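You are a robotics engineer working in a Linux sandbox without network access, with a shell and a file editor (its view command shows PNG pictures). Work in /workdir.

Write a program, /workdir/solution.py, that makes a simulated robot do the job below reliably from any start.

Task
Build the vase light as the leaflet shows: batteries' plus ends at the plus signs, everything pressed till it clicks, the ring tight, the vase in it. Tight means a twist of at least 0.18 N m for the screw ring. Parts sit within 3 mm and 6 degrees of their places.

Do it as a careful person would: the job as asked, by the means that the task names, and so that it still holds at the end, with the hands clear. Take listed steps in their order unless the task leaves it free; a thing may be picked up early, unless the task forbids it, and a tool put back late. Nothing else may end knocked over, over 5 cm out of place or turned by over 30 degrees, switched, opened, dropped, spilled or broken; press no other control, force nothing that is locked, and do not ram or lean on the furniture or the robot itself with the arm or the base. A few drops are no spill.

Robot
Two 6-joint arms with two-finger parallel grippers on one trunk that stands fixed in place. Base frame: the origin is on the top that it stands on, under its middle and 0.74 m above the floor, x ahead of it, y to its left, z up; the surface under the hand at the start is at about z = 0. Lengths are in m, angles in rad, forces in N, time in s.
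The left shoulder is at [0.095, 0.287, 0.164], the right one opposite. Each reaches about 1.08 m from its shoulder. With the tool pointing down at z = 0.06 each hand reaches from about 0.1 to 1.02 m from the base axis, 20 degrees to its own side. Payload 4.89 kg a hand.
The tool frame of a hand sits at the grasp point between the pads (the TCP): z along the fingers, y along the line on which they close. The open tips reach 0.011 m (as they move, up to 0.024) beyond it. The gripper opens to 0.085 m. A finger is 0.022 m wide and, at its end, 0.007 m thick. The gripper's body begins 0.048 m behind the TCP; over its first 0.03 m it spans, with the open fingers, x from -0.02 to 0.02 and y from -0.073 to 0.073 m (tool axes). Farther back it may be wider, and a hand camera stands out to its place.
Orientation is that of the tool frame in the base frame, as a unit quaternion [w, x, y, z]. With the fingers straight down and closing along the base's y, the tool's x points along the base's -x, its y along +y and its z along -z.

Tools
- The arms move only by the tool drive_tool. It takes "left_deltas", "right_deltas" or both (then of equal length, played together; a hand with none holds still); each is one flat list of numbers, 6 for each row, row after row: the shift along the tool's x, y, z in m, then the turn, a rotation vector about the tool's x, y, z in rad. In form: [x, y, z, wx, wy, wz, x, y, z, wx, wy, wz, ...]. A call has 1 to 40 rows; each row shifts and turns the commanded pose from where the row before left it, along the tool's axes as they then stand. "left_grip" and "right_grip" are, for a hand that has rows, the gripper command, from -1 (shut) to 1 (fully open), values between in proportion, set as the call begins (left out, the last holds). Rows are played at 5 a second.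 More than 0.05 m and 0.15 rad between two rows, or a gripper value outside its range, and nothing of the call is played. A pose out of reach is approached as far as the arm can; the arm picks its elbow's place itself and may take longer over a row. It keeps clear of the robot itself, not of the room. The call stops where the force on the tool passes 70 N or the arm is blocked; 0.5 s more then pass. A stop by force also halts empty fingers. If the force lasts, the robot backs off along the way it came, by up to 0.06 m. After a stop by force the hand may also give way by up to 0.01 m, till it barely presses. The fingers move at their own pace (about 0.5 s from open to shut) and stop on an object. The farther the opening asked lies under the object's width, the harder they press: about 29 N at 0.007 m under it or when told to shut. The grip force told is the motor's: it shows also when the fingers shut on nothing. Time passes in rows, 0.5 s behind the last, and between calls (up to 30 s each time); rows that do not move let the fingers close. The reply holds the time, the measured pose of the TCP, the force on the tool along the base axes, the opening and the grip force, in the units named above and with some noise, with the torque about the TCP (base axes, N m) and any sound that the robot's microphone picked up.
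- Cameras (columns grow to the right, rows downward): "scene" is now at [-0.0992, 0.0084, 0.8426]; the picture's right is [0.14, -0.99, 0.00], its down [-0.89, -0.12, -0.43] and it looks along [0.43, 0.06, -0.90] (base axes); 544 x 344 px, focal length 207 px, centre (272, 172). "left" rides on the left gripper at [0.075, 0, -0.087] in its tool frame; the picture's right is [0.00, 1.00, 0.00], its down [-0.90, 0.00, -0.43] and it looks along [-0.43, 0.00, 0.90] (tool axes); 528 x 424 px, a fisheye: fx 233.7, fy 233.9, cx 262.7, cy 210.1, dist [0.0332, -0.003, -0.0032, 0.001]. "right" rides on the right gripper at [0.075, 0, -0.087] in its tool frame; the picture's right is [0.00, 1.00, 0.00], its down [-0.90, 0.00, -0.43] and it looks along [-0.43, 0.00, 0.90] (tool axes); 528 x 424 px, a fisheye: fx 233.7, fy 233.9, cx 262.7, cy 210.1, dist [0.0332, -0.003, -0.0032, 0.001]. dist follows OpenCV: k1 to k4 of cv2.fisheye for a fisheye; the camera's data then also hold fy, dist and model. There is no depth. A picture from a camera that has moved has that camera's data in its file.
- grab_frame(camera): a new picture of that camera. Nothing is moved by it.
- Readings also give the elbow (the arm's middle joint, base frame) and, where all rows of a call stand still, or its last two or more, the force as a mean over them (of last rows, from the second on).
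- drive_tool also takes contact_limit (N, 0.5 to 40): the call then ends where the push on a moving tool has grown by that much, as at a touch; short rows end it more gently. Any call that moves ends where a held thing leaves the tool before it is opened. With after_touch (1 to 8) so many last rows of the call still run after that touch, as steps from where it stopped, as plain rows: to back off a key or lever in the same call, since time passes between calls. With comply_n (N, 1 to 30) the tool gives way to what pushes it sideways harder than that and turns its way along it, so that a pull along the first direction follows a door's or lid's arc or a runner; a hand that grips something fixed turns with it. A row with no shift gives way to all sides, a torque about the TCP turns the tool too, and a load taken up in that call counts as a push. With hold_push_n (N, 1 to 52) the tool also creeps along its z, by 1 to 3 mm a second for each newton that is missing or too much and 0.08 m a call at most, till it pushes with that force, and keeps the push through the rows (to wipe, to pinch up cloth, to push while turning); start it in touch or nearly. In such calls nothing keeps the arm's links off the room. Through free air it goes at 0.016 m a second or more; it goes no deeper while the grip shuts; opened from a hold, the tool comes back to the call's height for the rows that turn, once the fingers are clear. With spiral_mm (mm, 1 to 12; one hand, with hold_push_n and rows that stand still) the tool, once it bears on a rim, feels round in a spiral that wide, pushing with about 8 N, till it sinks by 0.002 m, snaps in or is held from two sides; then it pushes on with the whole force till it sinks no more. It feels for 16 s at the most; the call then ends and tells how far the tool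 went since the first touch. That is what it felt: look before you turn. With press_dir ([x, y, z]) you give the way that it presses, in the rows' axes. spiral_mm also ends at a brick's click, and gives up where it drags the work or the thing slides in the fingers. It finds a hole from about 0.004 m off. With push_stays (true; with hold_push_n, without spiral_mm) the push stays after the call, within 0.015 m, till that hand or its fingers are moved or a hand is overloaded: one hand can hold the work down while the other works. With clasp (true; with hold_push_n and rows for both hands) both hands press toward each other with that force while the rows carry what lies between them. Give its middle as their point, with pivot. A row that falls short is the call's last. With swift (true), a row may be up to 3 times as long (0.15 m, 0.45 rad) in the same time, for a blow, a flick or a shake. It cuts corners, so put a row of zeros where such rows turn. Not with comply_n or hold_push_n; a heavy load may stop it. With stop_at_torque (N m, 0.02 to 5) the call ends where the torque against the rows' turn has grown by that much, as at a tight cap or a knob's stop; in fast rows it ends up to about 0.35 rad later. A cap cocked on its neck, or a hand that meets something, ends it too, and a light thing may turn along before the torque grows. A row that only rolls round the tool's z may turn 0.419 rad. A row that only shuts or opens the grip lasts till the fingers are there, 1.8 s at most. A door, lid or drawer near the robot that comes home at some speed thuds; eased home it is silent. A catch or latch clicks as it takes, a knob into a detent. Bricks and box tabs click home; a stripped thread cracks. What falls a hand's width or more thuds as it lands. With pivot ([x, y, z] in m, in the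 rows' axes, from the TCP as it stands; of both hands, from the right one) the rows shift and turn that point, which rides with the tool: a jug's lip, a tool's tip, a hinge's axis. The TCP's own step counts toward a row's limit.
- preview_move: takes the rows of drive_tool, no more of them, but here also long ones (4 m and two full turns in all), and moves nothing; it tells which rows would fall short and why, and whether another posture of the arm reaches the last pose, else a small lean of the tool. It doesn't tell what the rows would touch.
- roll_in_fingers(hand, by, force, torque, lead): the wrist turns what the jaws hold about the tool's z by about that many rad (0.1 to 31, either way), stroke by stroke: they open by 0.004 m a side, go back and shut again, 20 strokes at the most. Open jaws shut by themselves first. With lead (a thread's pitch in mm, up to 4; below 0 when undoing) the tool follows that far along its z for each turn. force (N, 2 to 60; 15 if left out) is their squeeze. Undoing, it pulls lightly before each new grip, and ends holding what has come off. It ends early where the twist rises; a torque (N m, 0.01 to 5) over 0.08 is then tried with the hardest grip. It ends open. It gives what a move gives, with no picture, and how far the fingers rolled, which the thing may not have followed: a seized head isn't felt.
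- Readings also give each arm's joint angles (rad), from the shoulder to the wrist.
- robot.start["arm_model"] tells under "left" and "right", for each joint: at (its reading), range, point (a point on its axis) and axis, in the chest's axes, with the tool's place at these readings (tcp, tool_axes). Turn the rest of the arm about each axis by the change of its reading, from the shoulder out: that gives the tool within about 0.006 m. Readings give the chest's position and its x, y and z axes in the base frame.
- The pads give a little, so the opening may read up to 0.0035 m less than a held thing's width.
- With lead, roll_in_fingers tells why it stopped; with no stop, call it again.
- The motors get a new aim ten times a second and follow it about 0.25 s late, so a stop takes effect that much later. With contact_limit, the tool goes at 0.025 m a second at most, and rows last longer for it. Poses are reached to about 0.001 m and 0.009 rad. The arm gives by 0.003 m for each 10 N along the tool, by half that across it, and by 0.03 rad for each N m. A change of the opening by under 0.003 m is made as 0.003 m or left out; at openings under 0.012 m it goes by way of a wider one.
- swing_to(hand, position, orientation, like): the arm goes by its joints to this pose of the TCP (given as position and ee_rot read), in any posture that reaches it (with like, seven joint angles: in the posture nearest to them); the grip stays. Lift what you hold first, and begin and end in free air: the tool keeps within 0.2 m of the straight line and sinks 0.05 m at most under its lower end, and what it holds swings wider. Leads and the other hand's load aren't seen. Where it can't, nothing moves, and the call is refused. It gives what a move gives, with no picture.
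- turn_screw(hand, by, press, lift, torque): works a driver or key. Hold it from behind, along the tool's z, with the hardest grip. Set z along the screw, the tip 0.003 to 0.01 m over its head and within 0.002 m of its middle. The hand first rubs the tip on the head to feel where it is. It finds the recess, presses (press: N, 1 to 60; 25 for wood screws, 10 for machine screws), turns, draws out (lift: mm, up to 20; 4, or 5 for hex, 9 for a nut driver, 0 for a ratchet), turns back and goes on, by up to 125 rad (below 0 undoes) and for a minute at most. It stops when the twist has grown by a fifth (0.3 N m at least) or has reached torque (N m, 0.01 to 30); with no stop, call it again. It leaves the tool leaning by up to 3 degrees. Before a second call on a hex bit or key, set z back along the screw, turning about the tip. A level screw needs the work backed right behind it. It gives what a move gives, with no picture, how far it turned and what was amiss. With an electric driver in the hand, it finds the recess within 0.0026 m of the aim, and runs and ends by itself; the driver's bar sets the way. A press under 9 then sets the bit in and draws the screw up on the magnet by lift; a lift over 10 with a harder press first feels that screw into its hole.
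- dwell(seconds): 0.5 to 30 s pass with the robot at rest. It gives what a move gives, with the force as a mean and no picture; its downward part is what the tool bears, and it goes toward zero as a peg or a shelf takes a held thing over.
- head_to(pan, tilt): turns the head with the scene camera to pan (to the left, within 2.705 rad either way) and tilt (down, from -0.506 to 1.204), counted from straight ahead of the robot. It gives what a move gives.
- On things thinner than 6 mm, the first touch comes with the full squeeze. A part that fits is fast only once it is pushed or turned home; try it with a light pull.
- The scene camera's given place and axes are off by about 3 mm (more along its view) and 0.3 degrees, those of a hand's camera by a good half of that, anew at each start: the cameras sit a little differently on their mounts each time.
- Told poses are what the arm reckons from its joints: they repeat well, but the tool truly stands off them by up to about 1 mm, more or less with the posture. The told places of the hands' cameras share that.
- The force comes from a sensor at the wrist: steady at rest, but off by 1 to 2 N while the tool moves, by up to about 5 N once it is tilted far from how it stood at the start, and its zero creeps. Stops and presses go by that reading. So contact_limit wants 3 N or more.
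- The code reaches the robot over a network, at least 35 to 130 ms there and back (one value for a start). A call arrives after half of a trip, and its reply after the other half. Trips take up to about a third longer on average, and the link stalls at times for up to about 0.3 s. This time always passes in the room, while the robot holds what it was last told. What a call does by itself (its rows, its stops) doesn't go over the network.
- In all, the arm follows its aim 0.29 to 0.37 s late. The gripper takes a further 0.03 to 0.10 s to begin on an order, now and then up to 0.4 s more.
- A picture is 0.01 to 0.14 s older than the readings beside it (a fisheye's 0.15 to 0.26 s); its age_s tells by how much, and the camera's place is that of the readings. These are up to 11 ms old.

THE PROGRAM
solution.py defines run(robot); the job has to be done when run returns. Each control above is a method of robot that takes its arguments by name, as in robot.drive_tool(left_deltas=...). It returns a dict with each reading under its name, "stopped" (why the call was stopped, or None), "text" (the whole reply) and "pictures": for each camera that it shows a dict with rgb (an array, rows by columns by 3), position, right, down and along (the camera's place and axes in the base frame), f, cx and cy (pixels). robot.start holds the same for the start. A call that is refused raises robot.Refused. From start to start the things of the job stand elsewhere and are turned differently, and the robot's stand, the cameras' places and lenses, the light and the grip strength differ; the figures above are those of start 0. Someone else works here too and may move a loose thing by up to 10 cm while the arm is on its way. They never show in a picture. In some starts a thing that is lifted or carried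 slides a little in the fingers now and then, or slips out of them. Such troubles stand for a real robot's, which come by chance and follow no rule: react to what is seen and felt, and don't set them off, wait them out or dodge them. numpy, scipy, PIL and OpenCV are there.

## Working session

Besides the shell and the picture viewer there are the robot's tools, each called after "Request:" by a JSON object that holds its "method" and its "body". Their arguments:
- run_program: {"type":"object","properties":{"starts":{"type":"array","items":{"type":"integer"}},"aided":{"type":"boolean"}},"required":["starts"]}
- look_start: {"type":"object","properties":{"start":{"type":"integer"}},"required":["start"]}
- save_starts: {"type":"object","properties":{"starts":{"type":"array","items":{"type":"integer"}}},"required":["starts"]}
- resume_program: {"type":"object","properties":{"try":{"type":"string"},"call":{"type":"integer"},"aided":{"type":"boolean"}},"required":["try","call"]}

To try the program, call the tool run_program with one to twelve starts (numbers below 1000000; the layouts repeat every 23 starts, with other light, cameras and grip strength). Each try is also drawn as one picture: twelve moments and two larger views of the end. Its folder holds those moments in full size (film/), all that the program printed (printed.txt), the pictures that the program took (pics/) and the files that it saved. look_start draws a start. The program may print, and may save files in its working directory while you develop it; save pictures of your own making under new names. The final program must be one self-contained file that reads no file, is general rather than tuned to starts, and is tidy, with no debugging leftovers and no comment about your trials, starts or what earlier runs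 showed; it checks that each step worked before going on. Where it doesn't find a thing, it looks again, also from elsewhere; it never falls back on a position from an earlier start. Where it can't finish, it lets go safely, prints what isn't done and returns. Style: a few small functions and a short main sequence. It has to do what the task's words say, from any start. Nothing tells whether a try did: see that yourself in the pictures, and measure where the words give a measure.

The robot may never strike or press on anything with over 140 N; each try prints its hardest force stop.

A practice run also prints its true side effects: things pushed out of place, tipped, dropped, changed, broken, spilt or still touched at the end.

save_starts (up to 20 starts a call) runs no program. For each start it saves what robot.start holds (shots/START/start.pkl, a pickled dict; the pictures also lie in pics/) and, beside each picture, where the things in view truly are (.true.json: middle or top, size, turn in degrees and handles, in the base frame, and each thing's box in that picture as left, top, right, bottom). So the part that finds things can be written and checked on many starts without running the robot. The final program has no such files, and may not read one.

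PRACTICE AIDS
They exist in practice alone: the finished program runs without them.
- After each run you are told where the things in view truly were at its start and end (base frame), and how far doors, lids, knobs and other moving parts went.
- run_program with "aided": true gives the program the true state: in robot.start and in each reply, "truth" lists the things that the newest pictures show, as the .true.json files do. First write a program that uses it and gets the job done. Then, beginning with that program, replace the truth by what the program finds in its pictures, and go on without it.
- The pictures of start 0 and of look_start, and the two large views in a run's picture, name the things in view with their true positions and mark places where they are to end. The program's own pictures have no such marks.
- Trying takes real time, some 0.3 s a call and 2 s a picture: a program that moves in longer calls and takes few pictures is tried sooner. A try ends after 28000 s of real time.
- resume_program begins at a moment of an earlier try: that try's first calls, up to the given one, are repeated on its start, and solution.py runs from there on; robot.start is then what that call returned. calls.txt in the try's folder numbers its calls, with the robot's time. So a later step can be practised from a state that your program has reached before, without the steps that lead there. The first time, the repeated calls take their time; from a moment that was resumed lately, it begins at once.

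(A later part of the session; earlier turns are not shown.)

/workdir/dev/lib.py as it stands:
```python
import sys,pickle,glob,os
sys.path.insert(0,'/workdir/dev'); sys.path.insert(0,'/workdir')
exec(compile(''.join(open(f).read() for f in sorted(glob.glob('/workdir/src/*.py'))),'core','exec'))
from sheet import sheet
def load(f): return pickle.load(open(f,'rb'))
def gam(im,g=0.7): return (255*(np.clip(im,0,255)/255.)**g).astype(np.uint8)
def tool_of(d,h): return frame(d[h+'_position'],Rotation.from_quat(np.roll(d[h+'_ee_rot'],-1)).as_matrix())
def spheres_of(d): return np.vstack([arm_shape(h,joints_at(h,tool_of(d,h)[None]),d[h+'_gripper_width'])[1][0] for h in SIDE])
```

View /tmp/a.png

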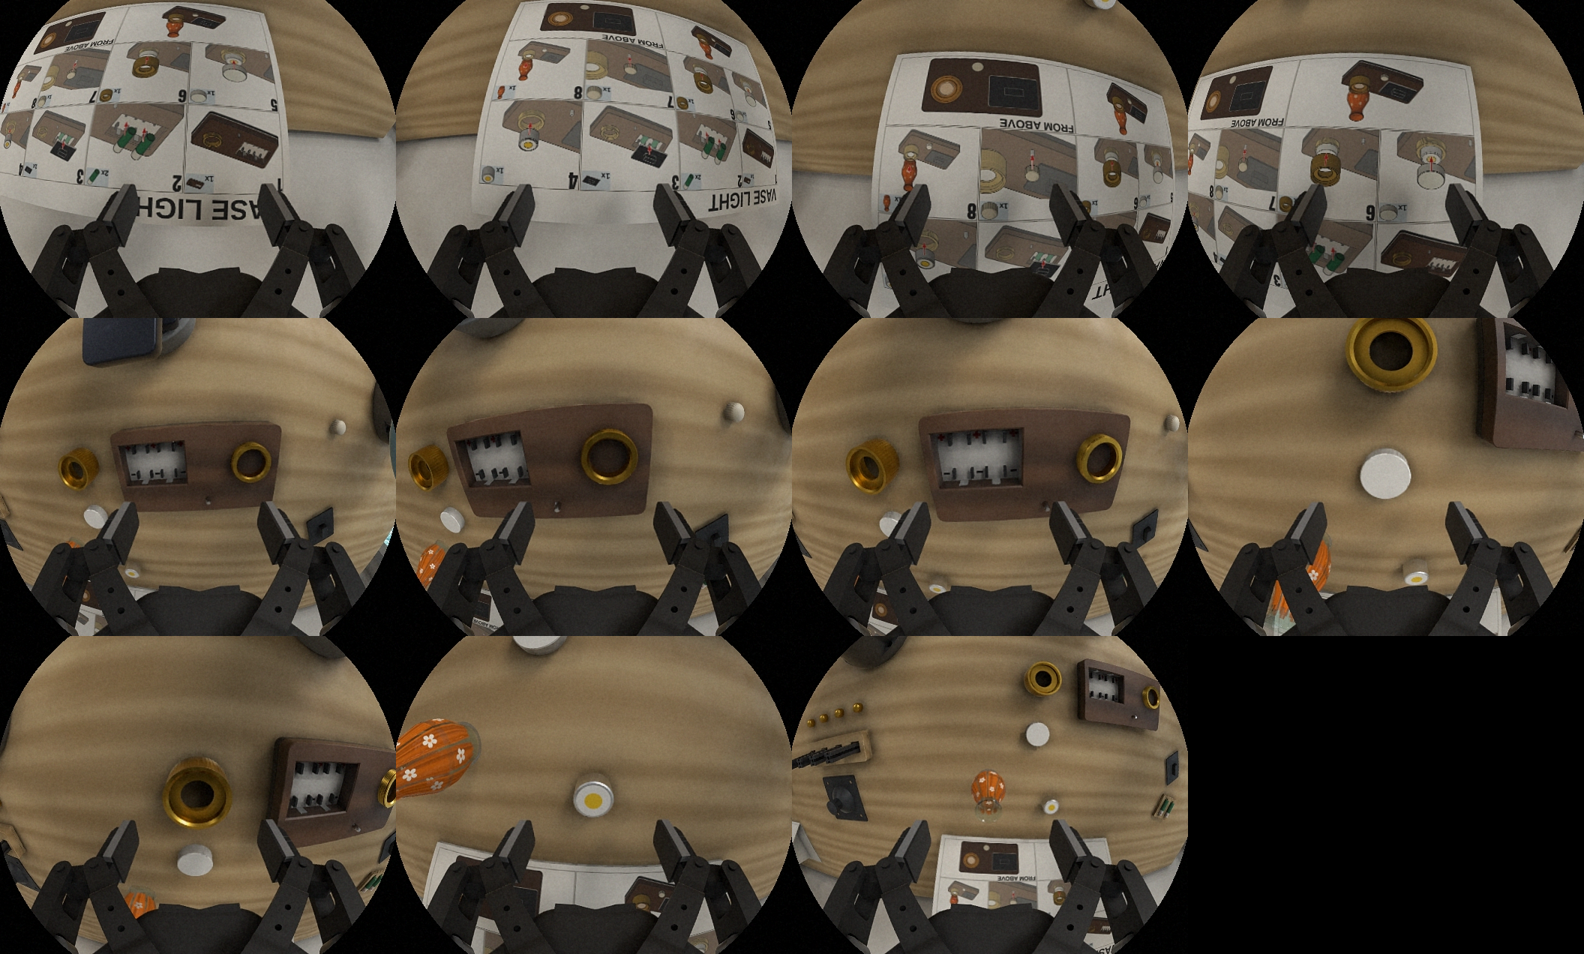

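Request:
{"method": "run_program", "body": {"starts": [336,337,338,339,340,341,342,343,344,345,346,347]}}

```text
start 336: the program ran to its end; ended at 387 s after 212 calls; force stops 0; side effects: none; picture: runs/043_start336/film.png
truly, at the start (base frame, m): walnut plinth middle [0.347, 0.206, 0.021], turned -135.0 degrees; diffuser cap middle [0.203, 0.133, 0.008], turned -125.0 degrees; orange bud vase middle [0.071, 0.115, 0.058], turned 80.0 degrees; battery middle [0.668, 0.399, 0.015], turned -100.0 degrees; battery middle [0.66, 0.356, 0.015], turned -100.0 degrees; battery cover middle [0.257, 0.394, 0.01], turned 81.0 degrees; lamp puck middle [0.122, 0.02, 0.012], turned -137.0 degrees; screw ring middle [0.186, 0.31, 0.016], turned 128.0 degrees; dimmer knob middle [0.53, 0.596, 0.009], turned -16.0 degrees; leaflet middle [0.483, 0.002, 0.133], turned -140.0 degrees; cell holder middle [0.664, 0.379, 0.006], turned -100.0 degrees
truly, at the end (base frame, m): walnut plinth middle [0.346, 0.206, 0.021], turned -136.0 degrees; orange bud vase middle [0.309, 0.153, 0.118], turned 124.0 degrees; battery cover middle [0.391, 0.233, 0.037], turned 45.0 degrees; screw ring middle [0.31, 0.154, 0.052], turned 148.0 degrees; dimmer knob middle [0.312, 0.223, 0.039], turned 43.0 degrees; leaflet middle [0.483, 0.002, 0.133], turned -140.0 degrees
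The ring bears a twist of 0.42 N m.
The vase light is built.

start 337: the program ran to its end; ended at 435 s after 234 calls; force stops 0; side effects: none; picture: runs/043_start337/film.png
truly, at the start (base frame, m): walnut plinth middle [0.342, 0.338, 0.021], turned 148.0 degrees; diffuser cap middle [0.056, 0.103, 0.008], turned -130.0 degrees; orange bud vase middle [0.338, 0.107, 0.058], turned -160.0 degrees; battery middle [0.493, 0.432, 0.015], turned -96.0 degrees; battery middle [0.488, 0.388, 0.015], turned -96.0 degrees; battery cover middle [0.584, 0.51, 0.01], turned 57.0 degrees; lamp puck middle [0.252, 0.046, 0.012], turned 179.0 degrees; screw ring middle [0.171, 0.299, 0.016], turned 102.0 degrees; dimmer knob middle [0.437, 0.691, 0.009], turned 164.0 degrees; leaflet middle [0.482, 0.012, 0.133], turned -139.0 degrees; cell holder middle [0.491, 0.411, 0.006], turned -96.0 degrees
truly, at the end (base frame, m): walnut plinth middle [0.343, 0.339, 0.021], turned 148.0 degrees; diffuser cap middle [0.284, 0.361, 0.05], turned -119.0 degrees; orange bud vase middle [0.283, 0.36, 0.118], turned -86.0 degrees; battery cover middle [0.381, 0.301, 0.037], turned 148.0 degrees; screw ring middle [0.284, 0.361, 0.052], turned -133.0 degrees; dimmer knob middle [0.351, 0.376, 0.039], turned 178.0 degrees; corner post middle [-0.057, -0.106, 0.054], turned -135.0 degrees; cell holder middle [0.491, 0.411, 0.006], turned -96.0 degrees; corner post middle [-0.092, -0.141, 0.054], turned -135.0 degrees; corner post middle [-0.127, -0.177, 0.054], turned -135.0 degrees; lantern roof middle [-0.042, -0.269, 0.028], turned -135.0 degrees; post holder middle [-0.11, -0.159, 0.012], turned -135.0 degrees; leaflet middle [0.482, 0.012, 0.133],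 turned -139.0 degrees
battery cover: the battery cover is not in the fingers
diffuser cap: the left hand can't get over the place of the diffuser cap
The ring bears a twist of 0.43 N m.
The vase light is built.

start 338: the program ran to its end; ended at 461 s after 262 calls; force stops 0; side effects: none; picture: runs/043_start338/film.png
truly, at the start (base frame, m): walnut plinth middle [0.306, 0.203, 0.021], turned -179.0 degrees; diffuser cap middle [0.311, 0.421, 0.008], turned -87.0 degrees; orange bud vase middle [0.158, 0.015, 0.058], turned 137.0 degrees; battery middle [0.597, 0.551, 0.015], turned -119.0 degrees; battery middle [0.576, 0.513, 0.015], turned -119.0 degrees; battery cover middle [0.503, 0.624, 0.01], turned 74.0 degrees; lamp puck middle [0.114, 0.124, 0.012], turned -139.0 degrees; screw ring middle [-0.015, 0.247, 0.016], turned 74.0 degrees; dimmer knob middle [0.436, 0.281, 0.009], turned -169.0 degrees; leaflet middle [0.516, 0.007, 0.133], turned -127.0 degrees; cell holder middle [0.587, 0.533, 0.006], turned -119.0 degrees
truly, at the end (base frame, m): walnut plinth middle [0.305, 0.203, 0.021], turned -179.0 degrees; diffuser cap middle [0.243, 0.19, 0.049], turned -89.0 degrees; orange bud vase middle [0.243, 0.189, 0.118], turned 108.0 degrees; battery cover middle [0.357, 0.192, 0.037], turned 1.0 degrees; screw ring middle [0.243, 0.189, 0.052], turned -99.0 degrees; dimmer knob middle [0.292, 0.238, 0.039], turned 150.0 degrees; leaflet middle [0.516, 0.007, 0.133], turned -127.0 degrees
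first battery: it is not home
diffuser cap: the diffuser cap is not in the fingers
diffuser cap: the diffuser cap has fallen over
The ring bears a twist of 0.47 N m.
The vase light is built.

start 339: the program ran to its end; ended at 490 s after 260 calls; force stops 0; side effects: none; picture: runs/043_start339/film.png
truly, at the start (base frame, m): walnut plinth middle [0.3, 0.429, 0.021], turned -95.0 degrees; diffuser cap middle [0.253, 0.23, 0.008], turned -14.0 degrees; orange bud vase middle [0.231, 0.102, 0.058], turned 38.0 degrees; battery middle [0.633, 0.516, 0.015], turned -141.0 degrees; battery middle [0.598, 0.489, 0.015], turned -141.0 degrees; battery cover middle [0.528, 0.612, 0.01], turned -14.0 degrees; lamp puck middle [0.126, 0.043, 0.012], turned 116.0 degrees; screw ring middle [0.152, 0.184, 0.016], turned 21.0 degrees; dimmer knob middle [0.657, 0.64, 0.009], turned -123.0 degrees; leaflet middle [0.521, 0.032, 0.133], turned -117.0 degrees
truly, at the end (base frame, m): walnut plinth middle [0.315, 0.398, 0.021], turned -95.0 degrees; orange bud vase middle [0.323, 0.336, 0.118], turned 63.0 degrees; battery cover middle [0.331, 0.449, 0.037], turned -95.0 degrees; screw ring middle [0.322, 0.335, 0.052], turned -97.0 degrees; dimmer knob middle [0.278, 0.389, 0.039], turned 84.0 degrees; leaflet middle [0.521, 0.032, 0.133], turned -117.0 degrees
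The ring bears a twist of 0.10 N m.
The ring bears a twist of 0.37 N m.
The vase light is built.

start 340: the program ran to its end; ended at 647 s after 357 calls; force stops 0; side effects: none; picture: runs/043_start340/film.png
truly, at the start (base frame, m): walnut plinth middle [0.259, 0.356, 0.021], turned -107.0 degrees; diffuser cap middle [0.351, 0.162, 0.008], turned 97.0 degrees; orange bud vase middle [0.173, 0.017, 0.058], turned 51.0 degrees; battery middle [0.606, 0.541, 0.015], turned -113.0 degrees; battery middle [0.589, 0.501, 0.015], turned -113.0 degrees; battery cover middle [0.522, 0.33, 0.01], turned -157.0 degrees; lamp puck middle [0.176, 0.123, 0.012], turned -70.0 degrees; screw ring middle [0.039, 0.206, 0.016], turned 39.0 degrees; dimmer knob middle [0.624, 0.406, 0.009], turned 28.0 degrees; leaflet middle [0.455, -0.018, 0.133], turned -138.0 degrees; cell holder middle [0.598, 0.522, 0.006], turned -113.0 degrees
truly, at the end (base frame, m): walnut plinth middle [0.259, 0.356, 0.021], turned -108.0 degrees; orange bud vase middle [0.252, 0.294, 0.118], turned 82.0 degrees; battery cover middle [0.286, 0.402, 0.037], turned 73.0 degrees; screw ring middle [0.252, 0.294, 0.052], turned 27.0 degrees; dimmer knob middle [0.221, 0.356, 0.039], turned -140.0 degrees; leaflet middle [0.455, -0.018, 0.133], turned -138.0 degrees
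first battery: the first battery is not in the fingers
second battery: the second battery is not in the fingers
diffuser cap: the diffuser cap does not go in
The ring bears a twist of 0.45 N m.
vase: the vase is not in the fingers
The vase light is built.

start 341: the program ran to its end; ended at 404 s after 209 calls; force stops 0; side effects: none; picture: runs/043_start341/film.png
truly, at the start (base frame, m): walnut plinth middle [0.208, 0.08, 0.021], turned 113.0 degrees; diffuser cap middle [0.239, -0.114, 0.008], turned 129.0 degrees; orange bud vase middle [0.42, -0.279, 0.058], turned 139.0 degrees; battery middle [0.467, 0.266, 0.015], turned -101.0 degrees; battery middle [0.459, 0.223, 0.015], turned -101.0 degrees; battery cover middle [0.273, 0.355, 0.01], turned 169.0 degrees; lamp puck middle [0.314, -0.152, 0.012], turned -64.0 degrees; screw ring middle [0.273, -0.344, 0.016], turned -76.0 degrees; dimmer knob middle [0.173, 0.267, 0.009], turned 1.0 degrees; leaflet middle [0.623, -0.159, 0.133], turned -88.0 degrees; cell holder middle [0.463, 0.246, 0.006], turned -101.0 degrees
truly, at the end (base frame, m): walnut plinth middle [0.206, 0.082, 0.021], turned 113.0 degrees; diffuser cap middle [0.17, 0.134, 0.049], turned -148.0 degrees; orange bud vase middle [0.17, 0.134, 0.118], turned 148.0 degrees; battery cover middle [0.215, 0.029, 0.037], turned 113.0 degrees; screw ring middle [0.171, 0.134, 0.052], turned 163.0 degrees; dimmer knob middle [0.235, 0.107, 0.039], turned 54.0 degrees; cell holder middle [0.463, 0.246, 0.006], turned -101.0 degrees
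The ring bears a twist of 0.43 N m.
The vase light is built.

start 342: the program ran to its end; ended at 454 s after 234 calls; force stops 0; side effects: none; picture: runs/043_start342/film.png
truly, at the start (base frame, m): walnut plinth middle [0.322, 0.317, 0.021], turned -68.0 degrees; diffuser cap middle [0.311, 0.117, 0.008], turned -172.0 degrees; orange bud vase middle [0.244, 0.174, 0.058], turned 128.0 degrees; battery middle [0.595, 0.42, 0.015], turned -145.0 degrees; battery middle [0.559, 0.395, 0.015], turned -145.0 degrees; battery cover middle [0.433, 0.446, 0.01], turned -85.0 degrees; lamp puck middle [0.012, 0.124, 0.012], turned 45.0 degrees; screw ring middle [0.142, 0.289, 0.016], turned -64.0 degrees; dimmer knob middle [0.475, 0.243, 0.009], turned 171.0 degrees; leaflet middle [0.451, 0.004, 0.133], turned -128.0 degrees; cell holder middle [0.578, 0.408, 0.006], turned -145.0 degrees
truly, at the end (base frame, m): walnut plinth middle [0.321, 0.316, 0.021], turned -68.0 degrees; diffuser cap middle [0.355, 0.263, 0.05], turned -150.0 degrees; orange bud vase middle [0.355, 0.263, 0.118], turned 150.0 degrees; battery cover middle [0.312, 0.369, 0.037], turned -68.0 degrees; screw ring middle [0.355, 0.263, 0.052], turned 8.0 degrees; dimmer knob middle [0.292, 0.291, 0.039], turned 85.0 degrees; leaflet middle [0.451, 0.004, 0.133], turned -128.0 degrees; corner post middle [-0.057, -0.106, 0.054], turned -135.0 degrees; corner post middle [-0.092, -0.141, 0.054], turned -135.0 degrees; cell holder middle [0.578, 0.408, 0.006], turned -145.0 degrees; corner post middle [-0.127, -0.177, 0.054], turned -135.0 degrees; lantern roof middle [-0.042, -0.269, 0.028], turned -135.0 degrees; post holder middle [-0.11, -0.159, 0.012],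 turned -135.0 degrees
The ring bears a twist of 0.35 N m.
The vase light is built.

start 343: the program ran to its end; ended at 543 s after 289 calls; force stops 0; side effects: none; picture: runs/043_start343/film.png
truly, at the start (base frame, m): walnut plinth middle [0.343, 0.579, 0.021], turned 46.0 degrees; diffuser cap middle [0.308, 0.068, 0.008], turned 81.0 degrees; orange bud vase middle [0.273, 0.3, 0.058], turned -77.0 degrees; battery middle [0.237, 0.775, 0.015], turned -87.0 degrees; battery middle [0.239, 0.731, 0.015], turned -87.0 degrees; battery cover middle [0.345, 0.891, 0.01], turned -117.0 degrees; lamp puck middle [0.248, 0.411, 0.012], turned -176.0 degrees; screw ring middle [0.085, 0.281, 0.016], turned 2.0 degrees; dimmer knob middle [0.142, 0.739, 0.009], turned 91.0 degrees; corner post middle [0.285, -0.065, 0.054], turned -90.0 degrees; corner post middle [0.285, -0.115, 0.054], turned -90.0 degrees; corner post middle [0.285, -0.165, 0.054], turned -90.0 degrees; cell holder middle [0.238, 0.754, 0.006], turned -87.0 degrees; dome nut middle [0.208, -0.06, 0.009], turned -90.0 degrees; post holder middle [0.285, -0.14, 0.012], turned -90.0 degrees; lantern roof middle [0.41, -0.17, 0.028], turned -90.0 degrees
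truly, at the end (base frame, m): walnut plinth middle [0.341, 0.606, 0.021], turned 51.0 degrees; orange bud vase middle [0.37, 0.663, 0.118], turned -70.0 degrees; battery cover middle [0.299, 0.574, 0.037], turned -129.0 degrees; screw ring middle [0.37, 0.662, 0.052], turned -150.0 degrees; dimmer knob middle [0.376, 0.593, 0.039], turned -52.0 degrees; lantern roof middle [0.41, -0.17, 0.028], turned -90.0 degrees; corner post middle [0.285, -0.065, 0.054], turned -90.0 degrees; corner post middle [0.285, -0.115, 0.054], turned -90.0 degrees; corner post middle [0.285, -0.165, 0.054], turned -90.0 degrees; corner post middle [0.285, -0.215, 0.054], turned -90.0 degrees; post holder middle [0.285, -0.14, 0.012], turned -90.0 degrees; cell holder middle [0.238, 0.754, 0.006], turned -87.0 degrees; dome nut middle [0.208, -0.06, 0.009], turned -90.0 degrees; dome nut middle [0.208, -0.115, 0.009], turned -90.0 degrees; dome nut middle [0.208, -0.17, 0.009], turned -90.0 degrees; dome nut middle [0.208, -0.225, 0.009], turned -90.0 degrees
The ring bears a twist of 0.45 N m.
The vase light is built.

start 344: the program ran to its end; ended at 406 s after 232 calls; force stops 0; side effects: none; picture: runs/043_start344/film.png
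truly, at the start (base frame, m): walnut plinth middle [0.201, -0.025, 0.021], turned 169.0 degrees; diffuser cap middle [0.334, -0.366, 0.008], turned -78.0 degrees; orange bud vase middle [0.346, -0.201, 0.058], turned 5.0 degrees; battery middle [0.394, 0.236, 0.015], turned -119.0 degrees; battery middle [0.373, 0.198, 0.015], turned -119.0 degrees; battery cover middle [0.176, 0.292, 0.01], turned 130.0 degrees; lamp puck middle [0.096, -0.136, 0.012], turned -100.0 degrees; screw ring middle [0.231, -0.333, 0.016], turned -37.0 degrees; dimmer knob middle [0.3, 0.157, 0.009], turned 65.0 degrees; leaflet middle [0.611, -0.244, 0.133], turned -91.0 degrees; cell holder middle [0.384, 0.218, 0.006], turned -119.0 degrees
truly, at the end (base frame, m): walnut plinth middle [0.202, -0.023, 0.021], turned 169.0 degrees; orange bud vase middle [0.138, -0.023, 0.118], turned -21.0 degrees; battery cover middle [0.25, -0.045, 0.037], turned 168.0 degrees; screw ring middle [0.138, -0.023, 0.052], turned 123.0 degrees; dimmer knob middle [0.197, 0.015, 0.039], turned 43.0 degrees
second battery: it is not home
The ring bears a twist of 0.45 N m.
The vase light is built.

start 345: the program ran to its end; ended at 571 s after 336 calls; force stops 1, the hardest at 70 N; side effects: none; picture: runs/043_start345/film.png
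truly, at the start (base frame, m): walnut plinth middle [0.187, 0.051, 0.021], turned 93.0 degrees; diffuser cap middle [0.28, -0.123, 0.008], turned -128.0 degrees; orange bud vase middle [0.368, -0.207, 0.058], turned -107.0 degrees; battery middle [0.446, 0.343, 0.015], turned -104.0 degrees; battery middle [0.436, 0.301, 0.015], turned -104.0 degrees; battery cover middle [0.319, 0.299, 0.01], turned 30.0 degrees; lamp puck middle [0.416, -0.083, 0.012], turned 98.0 degrees; screw ring middle [0.186, -0.12, 0.016], turned -94.0 degrees; leaflet middle [0.608, -0.11, 0.133], turned -94.0 degrees; cell holder middle [0.441, 0.323, 0.006], turned -104.0 degrees
truly, at the end (base frame, m): walnut plinth middle [0.19, 0.036, 0.021], turned 72.0 degrees; orange bud vase middle [0.197, 0.099, 0.118], turned -140.0 degrees; battery middle [0.167, 0.005, 0.019], turned 72.0 degrees; battery middle [0.157, -0.025, 0.02], turned 72.0 degrees; battery cover middle [0.162, -0.01, 0.037], turned -108.0 degrees; screw ring middle [0.197, 0.098, 0.052], turned -153.0 degrees; dimmer knob middle [0.227, 0.036, 0.039], turned 100.0 degrees
first battery: the first battery is not in the fingers
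second battery: the second battery is not in the fingers
second battery: the fingers don't get down beside the second battery
second battery: the second battery is not in the fingers
second battery: the second battery is not in the fingers
second battery: the second battery is not in the fingers
second battery: the second battery is not in the fingers
The ring bears a twist of 0.37 N m.
The vase light is built.

start 346: the program ran to its end; ended at 31 s after 19 calls; force stops 0; side effects: none; picture: runs/043_start346/film.png
truly, at the start (base frame, m): walnut plinth middle [0.231, -0.169, 0.021], turned -40.0 degrees; diffuser cap middle [0.407, -0.24, 0.008], turned -170.0 degrees; orange bud vase middle [0.47, -0.402, 0.058], turned -171.0 degrees; battery middle [0.047, 0.104, 0.015], turned -54.0 degrees; battery middle [0.073, 0.069, 0.015], turned -54.0 degrees; battery cover middle [0.044, -0.232, 0.01], turned -5.0 degrees; lamp puck middle [0.379, -0.161, 0.012], turned -82.0 degrees; screw ring middle [0.277, -0.471, 0.016], turned -165.0 degrees; dimmer knob middle [0.189, 0.034, 0.009], turned 0.0 degrees; leaflet middle [0.505, 0.012, 0.133], turned -37.0 degrees; corner post middle [0.601, -0.552, 0.054], turned -45.0 degrees; corner post middle [0.636, -0.587, 0.054], turned -45.0 degrees; dome nut middle [0.543, -0.603, 0.009], turned -45.0 degrees; corner post middle [0.672, -0.622, 0.054], turned -45.0 degrees; dome nut middle [0.582, -0.641, 0.009], turned -45.0 degrees; post holder middle [0.654, -0.605, 0.012], turned -45.0 degrees
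truly, at the end (base frame, m): walnut plinth middle [0.231, -0.169, 0.021], turned -40.0 degrees; diffuser cap middle [0.407, -0.24, 0.008], turned -170.0 degrees; orange bud vase middle [0.47, -0.402, 0.058], turned -171.0 degrees; battery middle [0.046, 0.107, 0.015], turned -54.0 degrees; battery middle [0.066, 0.089, 0.018], turned -34.0 degrees; battery cover middle [0.044, -0.232, 0.01], turned -5.0 degrees; lamp puck middle [0.379, -0.161, 0.012], turned -82.0 degrees; screw ring middle [0.277, -0.471, 0.016], turned -165.0 degrees; dimmer knob middle [0.189, 0.034, 0.009], turned 0.0 degrees; cell holder middle [0.059, 0.088, 0.006], turned -54.0 degrees; leaflet middle [0.505, 0.012, 0.133], turned -37.0 degrees; corner post middle [0.601, -0.552, 0.054], turned -45.0 degrees
first battery: the first battery is not in the fingers
first battery: no hand gets at the first battery
first battery: no hand gets at the first battery
first battery: no hand gets at the first battery
first battery: no hand gets at the first battery
first battery: no hand gets at the first battery
first battery: no hand gets at the first battery
first battery: no hand gets at the first battery
first battery: no hand gets at the first battery
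first battery: no hand gets at the first battery
first battery: no hand gets at the first battery
first battery: no hand gets at the first battery
Not in place: first battery, second battery, battery cover, lamp puck, diffuser cap, screw ring, dimmer knob, vase

start 347: the program ran to its end; ended at 522 s after 255 calls; force stops 0; side effects: none; picture: runs/043_start347/film.png
truly, at the start (base frame, m): walnut plinth middle [0.179, -0.071, 0.021], turned -161.0 degrees; orange bud vase middle [0.355, -0.116, 0.058], turned -180.0 degrees; battery middle [0.214, 0.216, 0.015], turned -82.0 degrees; battery middle [0.22, 0.172, 0.015], turned -82.0 degrees; battery cover middle [0.326, 0.136, 0.01], turned 167.0 degrees; lamp puck middle [0.33, -0.3, 0.012], turned -126.0 degrees; screw ring middle [0.314, -0.369, 0.016], turned -177.0 degrees; leaflet middle [0.559, -0.285, 0.133], turned -78.0 degrees
truly, at the end (base frame, m): walnut plinth middle [0.178, -0.07, 0.021], turned -162.0 degrees; diffuser cap middle [0.123, -0.101, 0.05], turned -41.0 degrees; orange bud vase middle [0.123, -0.099, 0.118], turned -147.0 degrees; battery cover middle [0.232, -0.065, 0.037], turned -162.0 degrees; screw ring middle [0.123, -0.1, 0.052], turned 102.0 degrees; dimmer knob middle [0.156, -0.039, 0.039], turned -73.0 degrees; cell holder middle [0.217, 0.195, 0.006], turned -82.0 degrees
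first battery: it is not home
The ring bears a twist of 0.48 N m.
The vase light is built.
```

View /workdir/runs/043_start346/film.png

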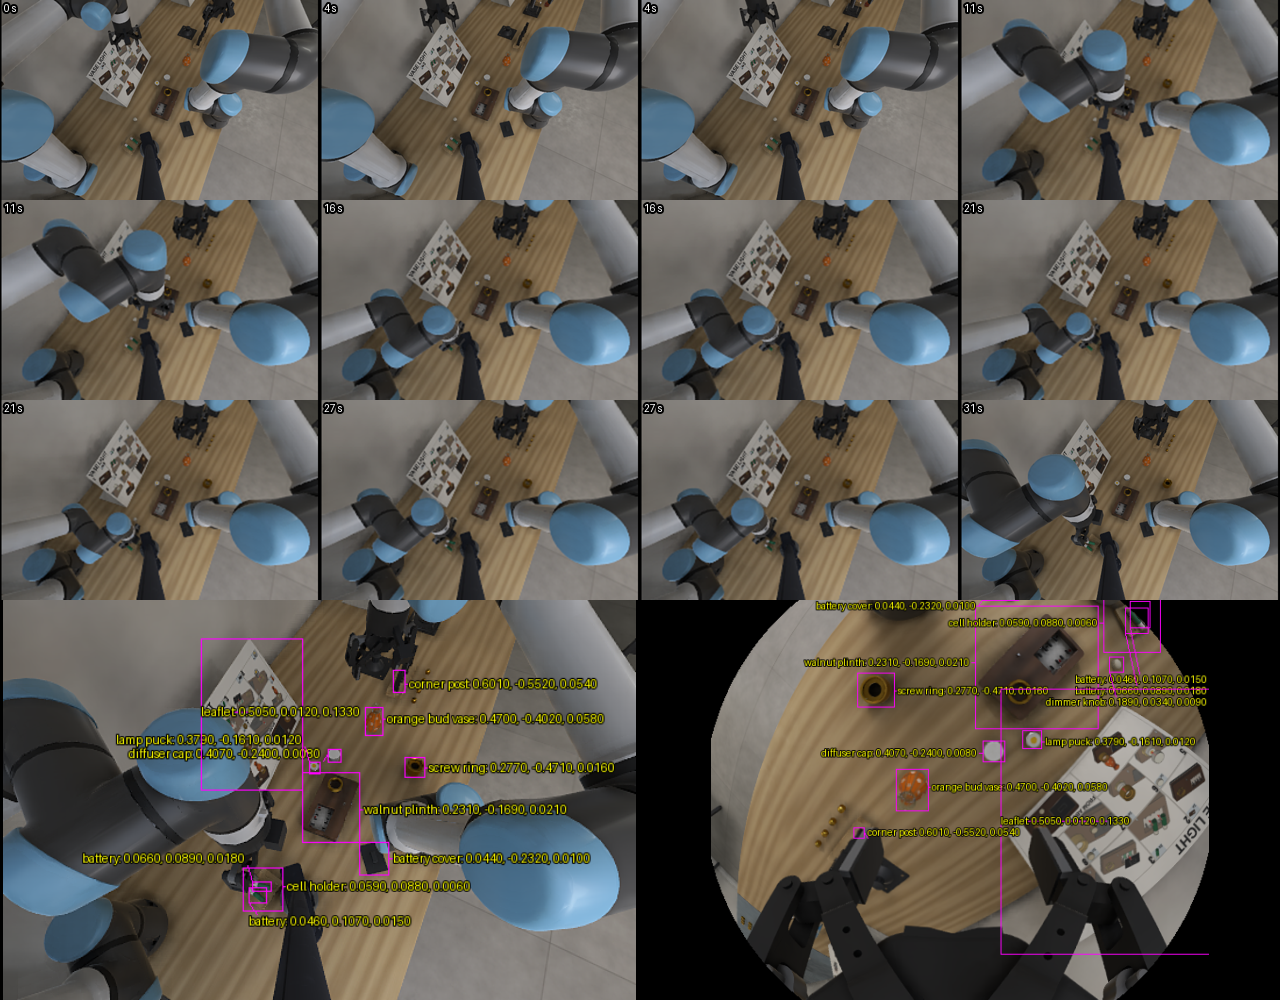

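```bash
cd /workdir; cat dev/pp.py; ls runs/043_start346/pics | grep png; cat runs/043_start346/calls.txt | tr '\n' ';'; echo; ls runs/043_start345/pics | grep png | tr '\n' ' '; grep -v 'drive_tool$' runs/043_start345/calls.txt | grep -v 'grab_frame$' | head
```

```text
# pp.py run i j k ... : the program's own pictures (by index among png files), side by side
from data import *
import lib
ims=[]
for a in sys.argv[1:]:
    if not a.isdigit(): run_=glob.glob(f'/workdir/runs/*{a}')[-1]; files=sorted(glob.glob(run_+'/pics/*.png')); continue
    im=gam(cv2.imread(files[int(a)])); im=cv2.resize(im,(528,424)); cv2.putText(im,files[int(a)].split('/')[-1],(5,20),0,.6,(0,255,255),2); ims.append(im)
sheet('/tmp/a.png',ims,min(3,len(ims)))
000_left.png
000_right.png
000_scene.png
003_scene.png
005_left.png
008_right.png
011_left.png
013_left.png
023_left.png
1 1.9 s drive_tool;2 3.7 s drive_tool;3 3.8 s grab_frame;4 7.3 s drive_tool;5 7.4 s grab_frame;6 10.6 s drive_tool;7 10.7 s grab_frame;8 16.0 s drive_tool;9 16.1 s grab_frame;10 18.1 s drive_tool;11 18.3 s grab_frame;12 19.9 s drive_tool;13 21.3 s drive_tool;14 24.4 s drive_tool;15 25.7 s drive_tool;16 27.2 s drive_tool;17 28.6 s drive_tool;18 30.6 s drive_tool;19 30.7 s grab_frame;
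000_left.png 000_right.png 000_scene.png 003_scene.png 005_left.png 008_right.png 010_left.png 012_left.png 022_left.png 025_left.png 027_left.png 048_left.png 051_left.png 060_left.png 062_left.png 077_left.png 079_left.png 088_left.png 092_left.png 095_left.png 097_left.png 108_left.png 110_left.png 120_left.png 123_left.png 126_left.png 135_left.png 137_left.png 139_left.png 151_left.png 153_left.png 155_left.png 163_left.png 165_left.png 168_left.png 178_left.png 180_left.png 182_left.png 202_right.png 204_right.png 212_right.png 214_right.png 224_right.png 226_right.png 236_right.png 238_right.png 249_right.png 251_right.png 260_right.png 262_right.png 271_right.png 273_right.png 280_right.png 282_right.png 290_right.png 292_right.png 303_right.png 305_right.png 334_right.png 336_right.png 346_right.png 348_right.png 360_right.png 362_right.png 370_right.png 372_right.png 381_right.png 
```

```bash
cd /workdir/dev; python3 pp.py 043_start346 6 7 8 043_start345 8 9 10 13 14 15 17 18 19 20 21 22
```

```text
(no output)
```

View /tmp/a.png

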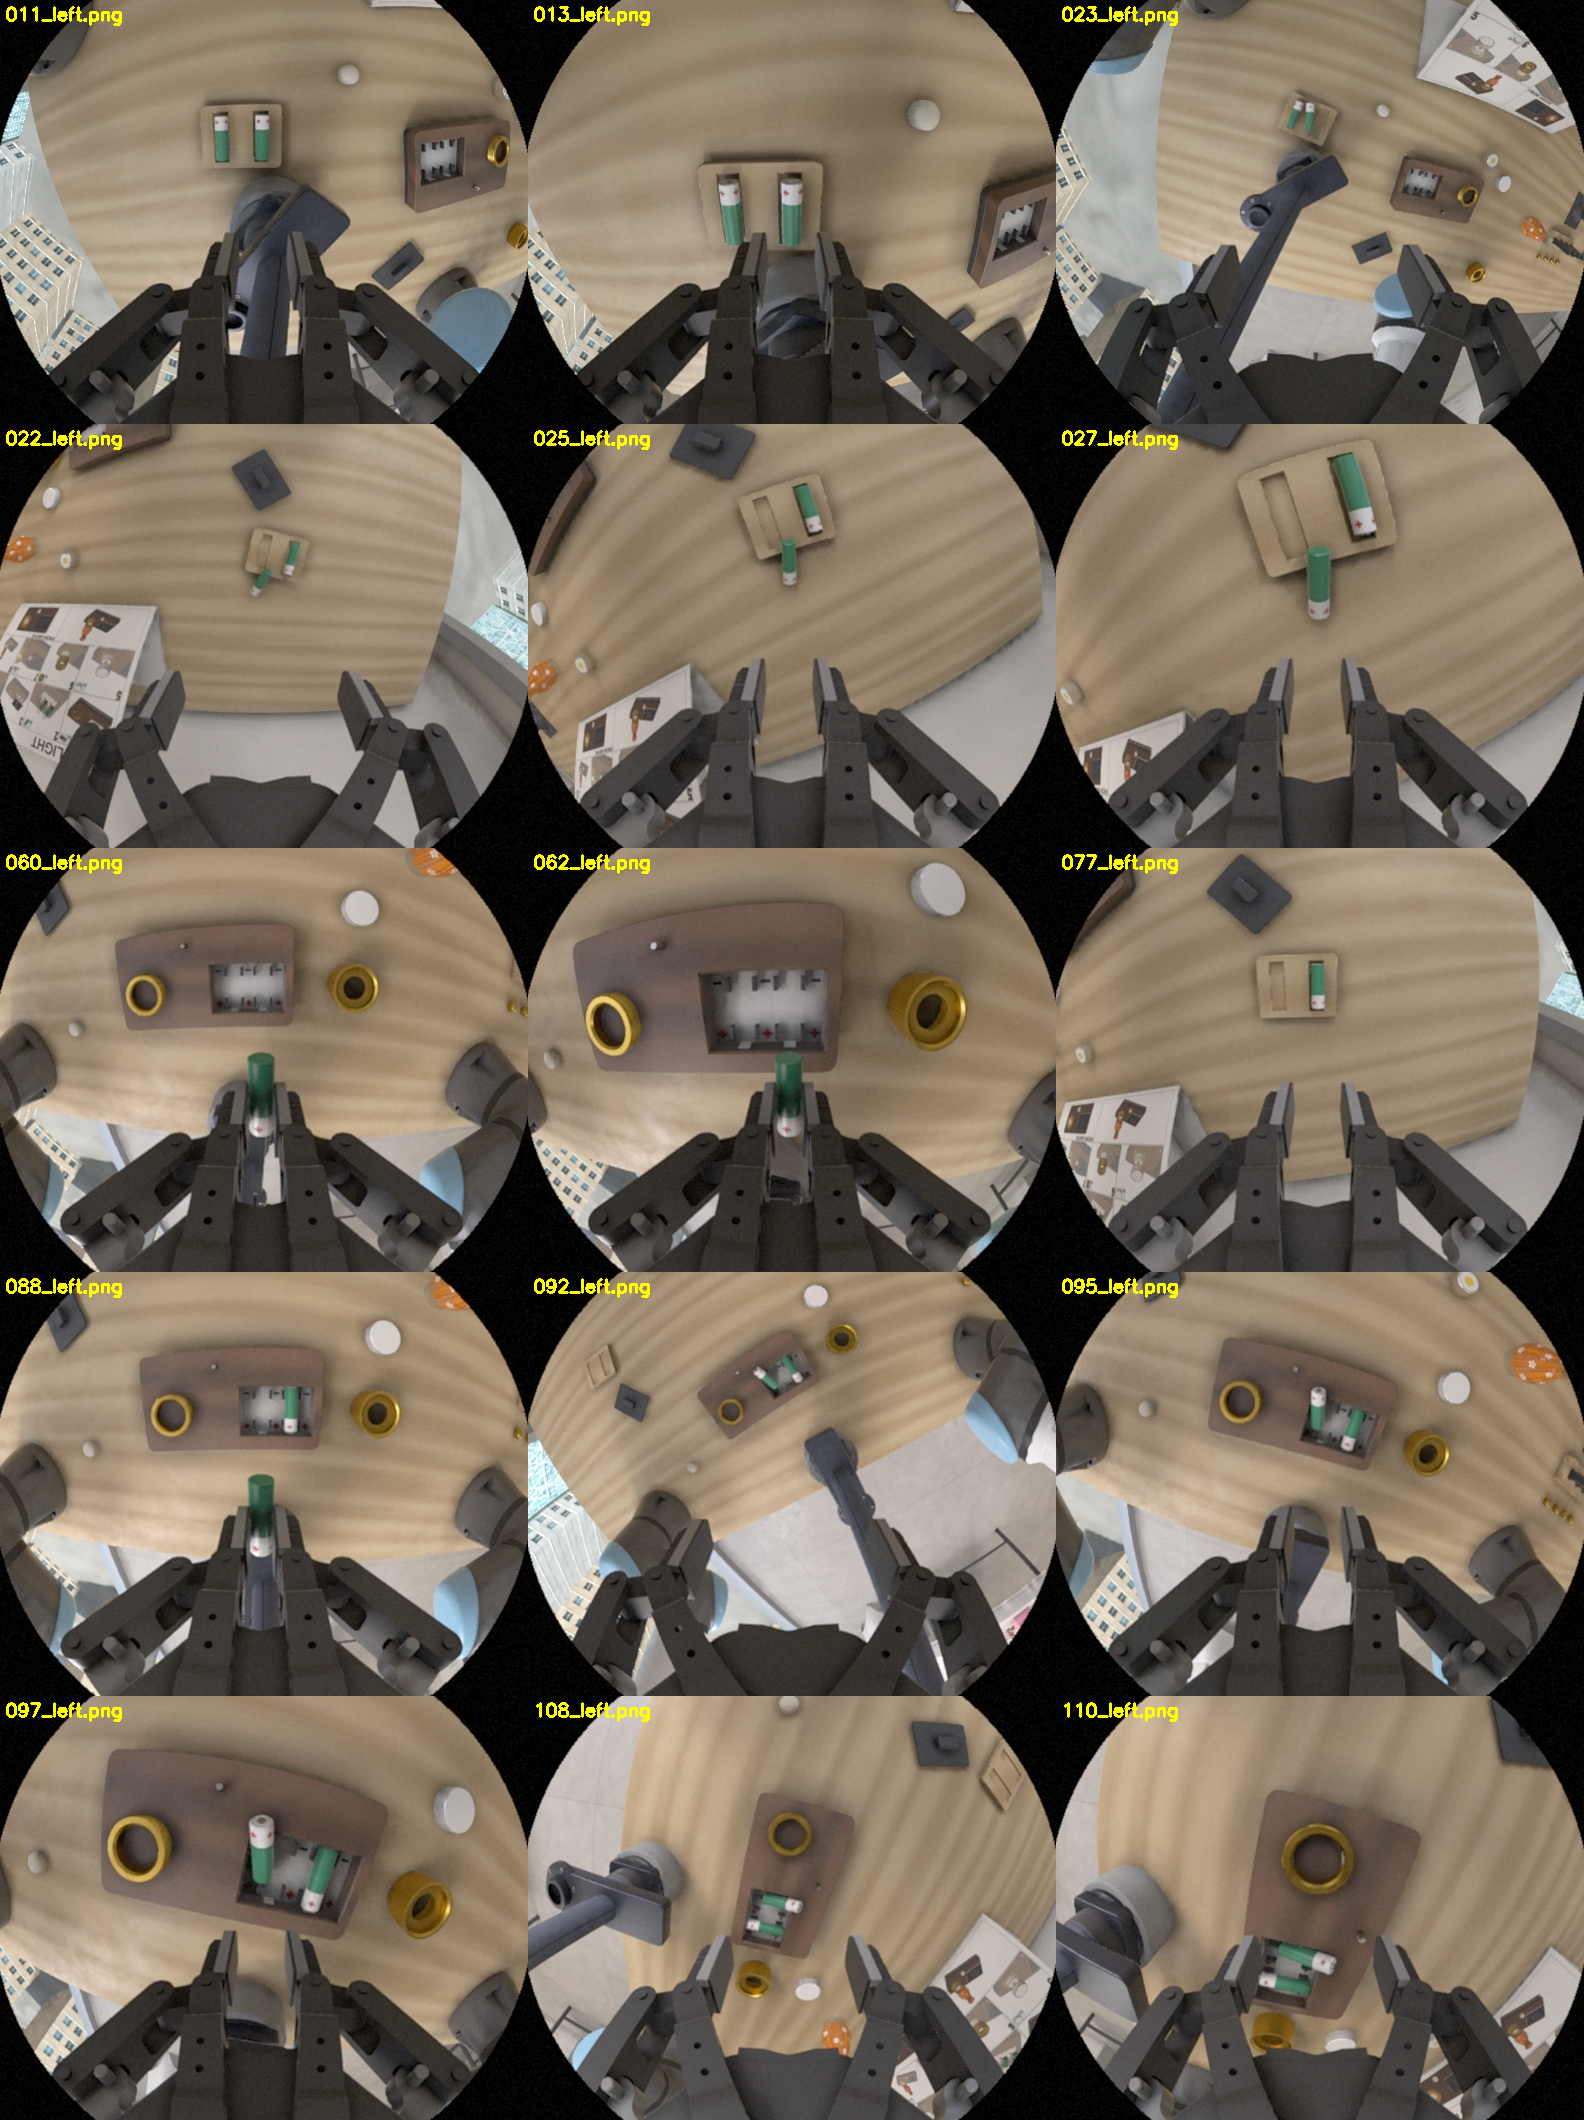

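```bash
cd /workdir/dev; python3 pp.py 043_start345 23 25 26 28 29 31 32 34 37 39 40 41; python3 - <<'E'
from PIL import Image
im=Image.open('/tmp/a.png'); im.resize((im.width*3//4,im.height*3//4)).save('/tmp/a.png')
E
sed -n 75,160p ../runs/043_start345/calls.txt | awk '{printf "%s:%s%s ", $1,$2,($4=="grab_frame"?"*":"")}'
```

```text
75:121.8* 76:124.8 77:124.9* 78:127.0 79:127.0* 80:128.8 81:130.1 82:131.4 83:132.7 84:135.8 85:136.9 86:138.9 87:142.8 88:142.8* 89:145.0 90:145.1* 91:146.9 92:148.2 93:151.3 94:153.0 95:154.7 96:155.8 97:157.7 98:157.8* 99:160.3 100:162.2 101:162.3* 102:164.2 103:164.3* 104:166.1 105:167.4 106:170.5 107:172.3 108:174.4 109:176.3 110:178.1 111:178.2* 112:180.5 113:180.5* 114:182.5 115:182.6* 116:184.4 117:185.7 118:187.0 119:188.3 120:191.4 121:193.2 122:195.3 123:197.2 124:199.0 125:199.1* 126:201.4 127:201.5* 128:203.5 129:203.6* 130:205.1 131:206.4 132:209.5 133:210.5 134:212.4 135:214.4 136:214.4* 137:217.2 138:217.3* 139:219.3 140:219.3* 141:221.1 142:222.4 143:223.7 144:225.0 145:228.1 146:229.8 147:231.5 148:233.3 149:233.3* 150:236.2 151:236.3* 152:238.2 153:238.3* 154:239.8 155:241.1 156:242.5 157:243.8 158:246.9 159:248.0 160:249.9 
```

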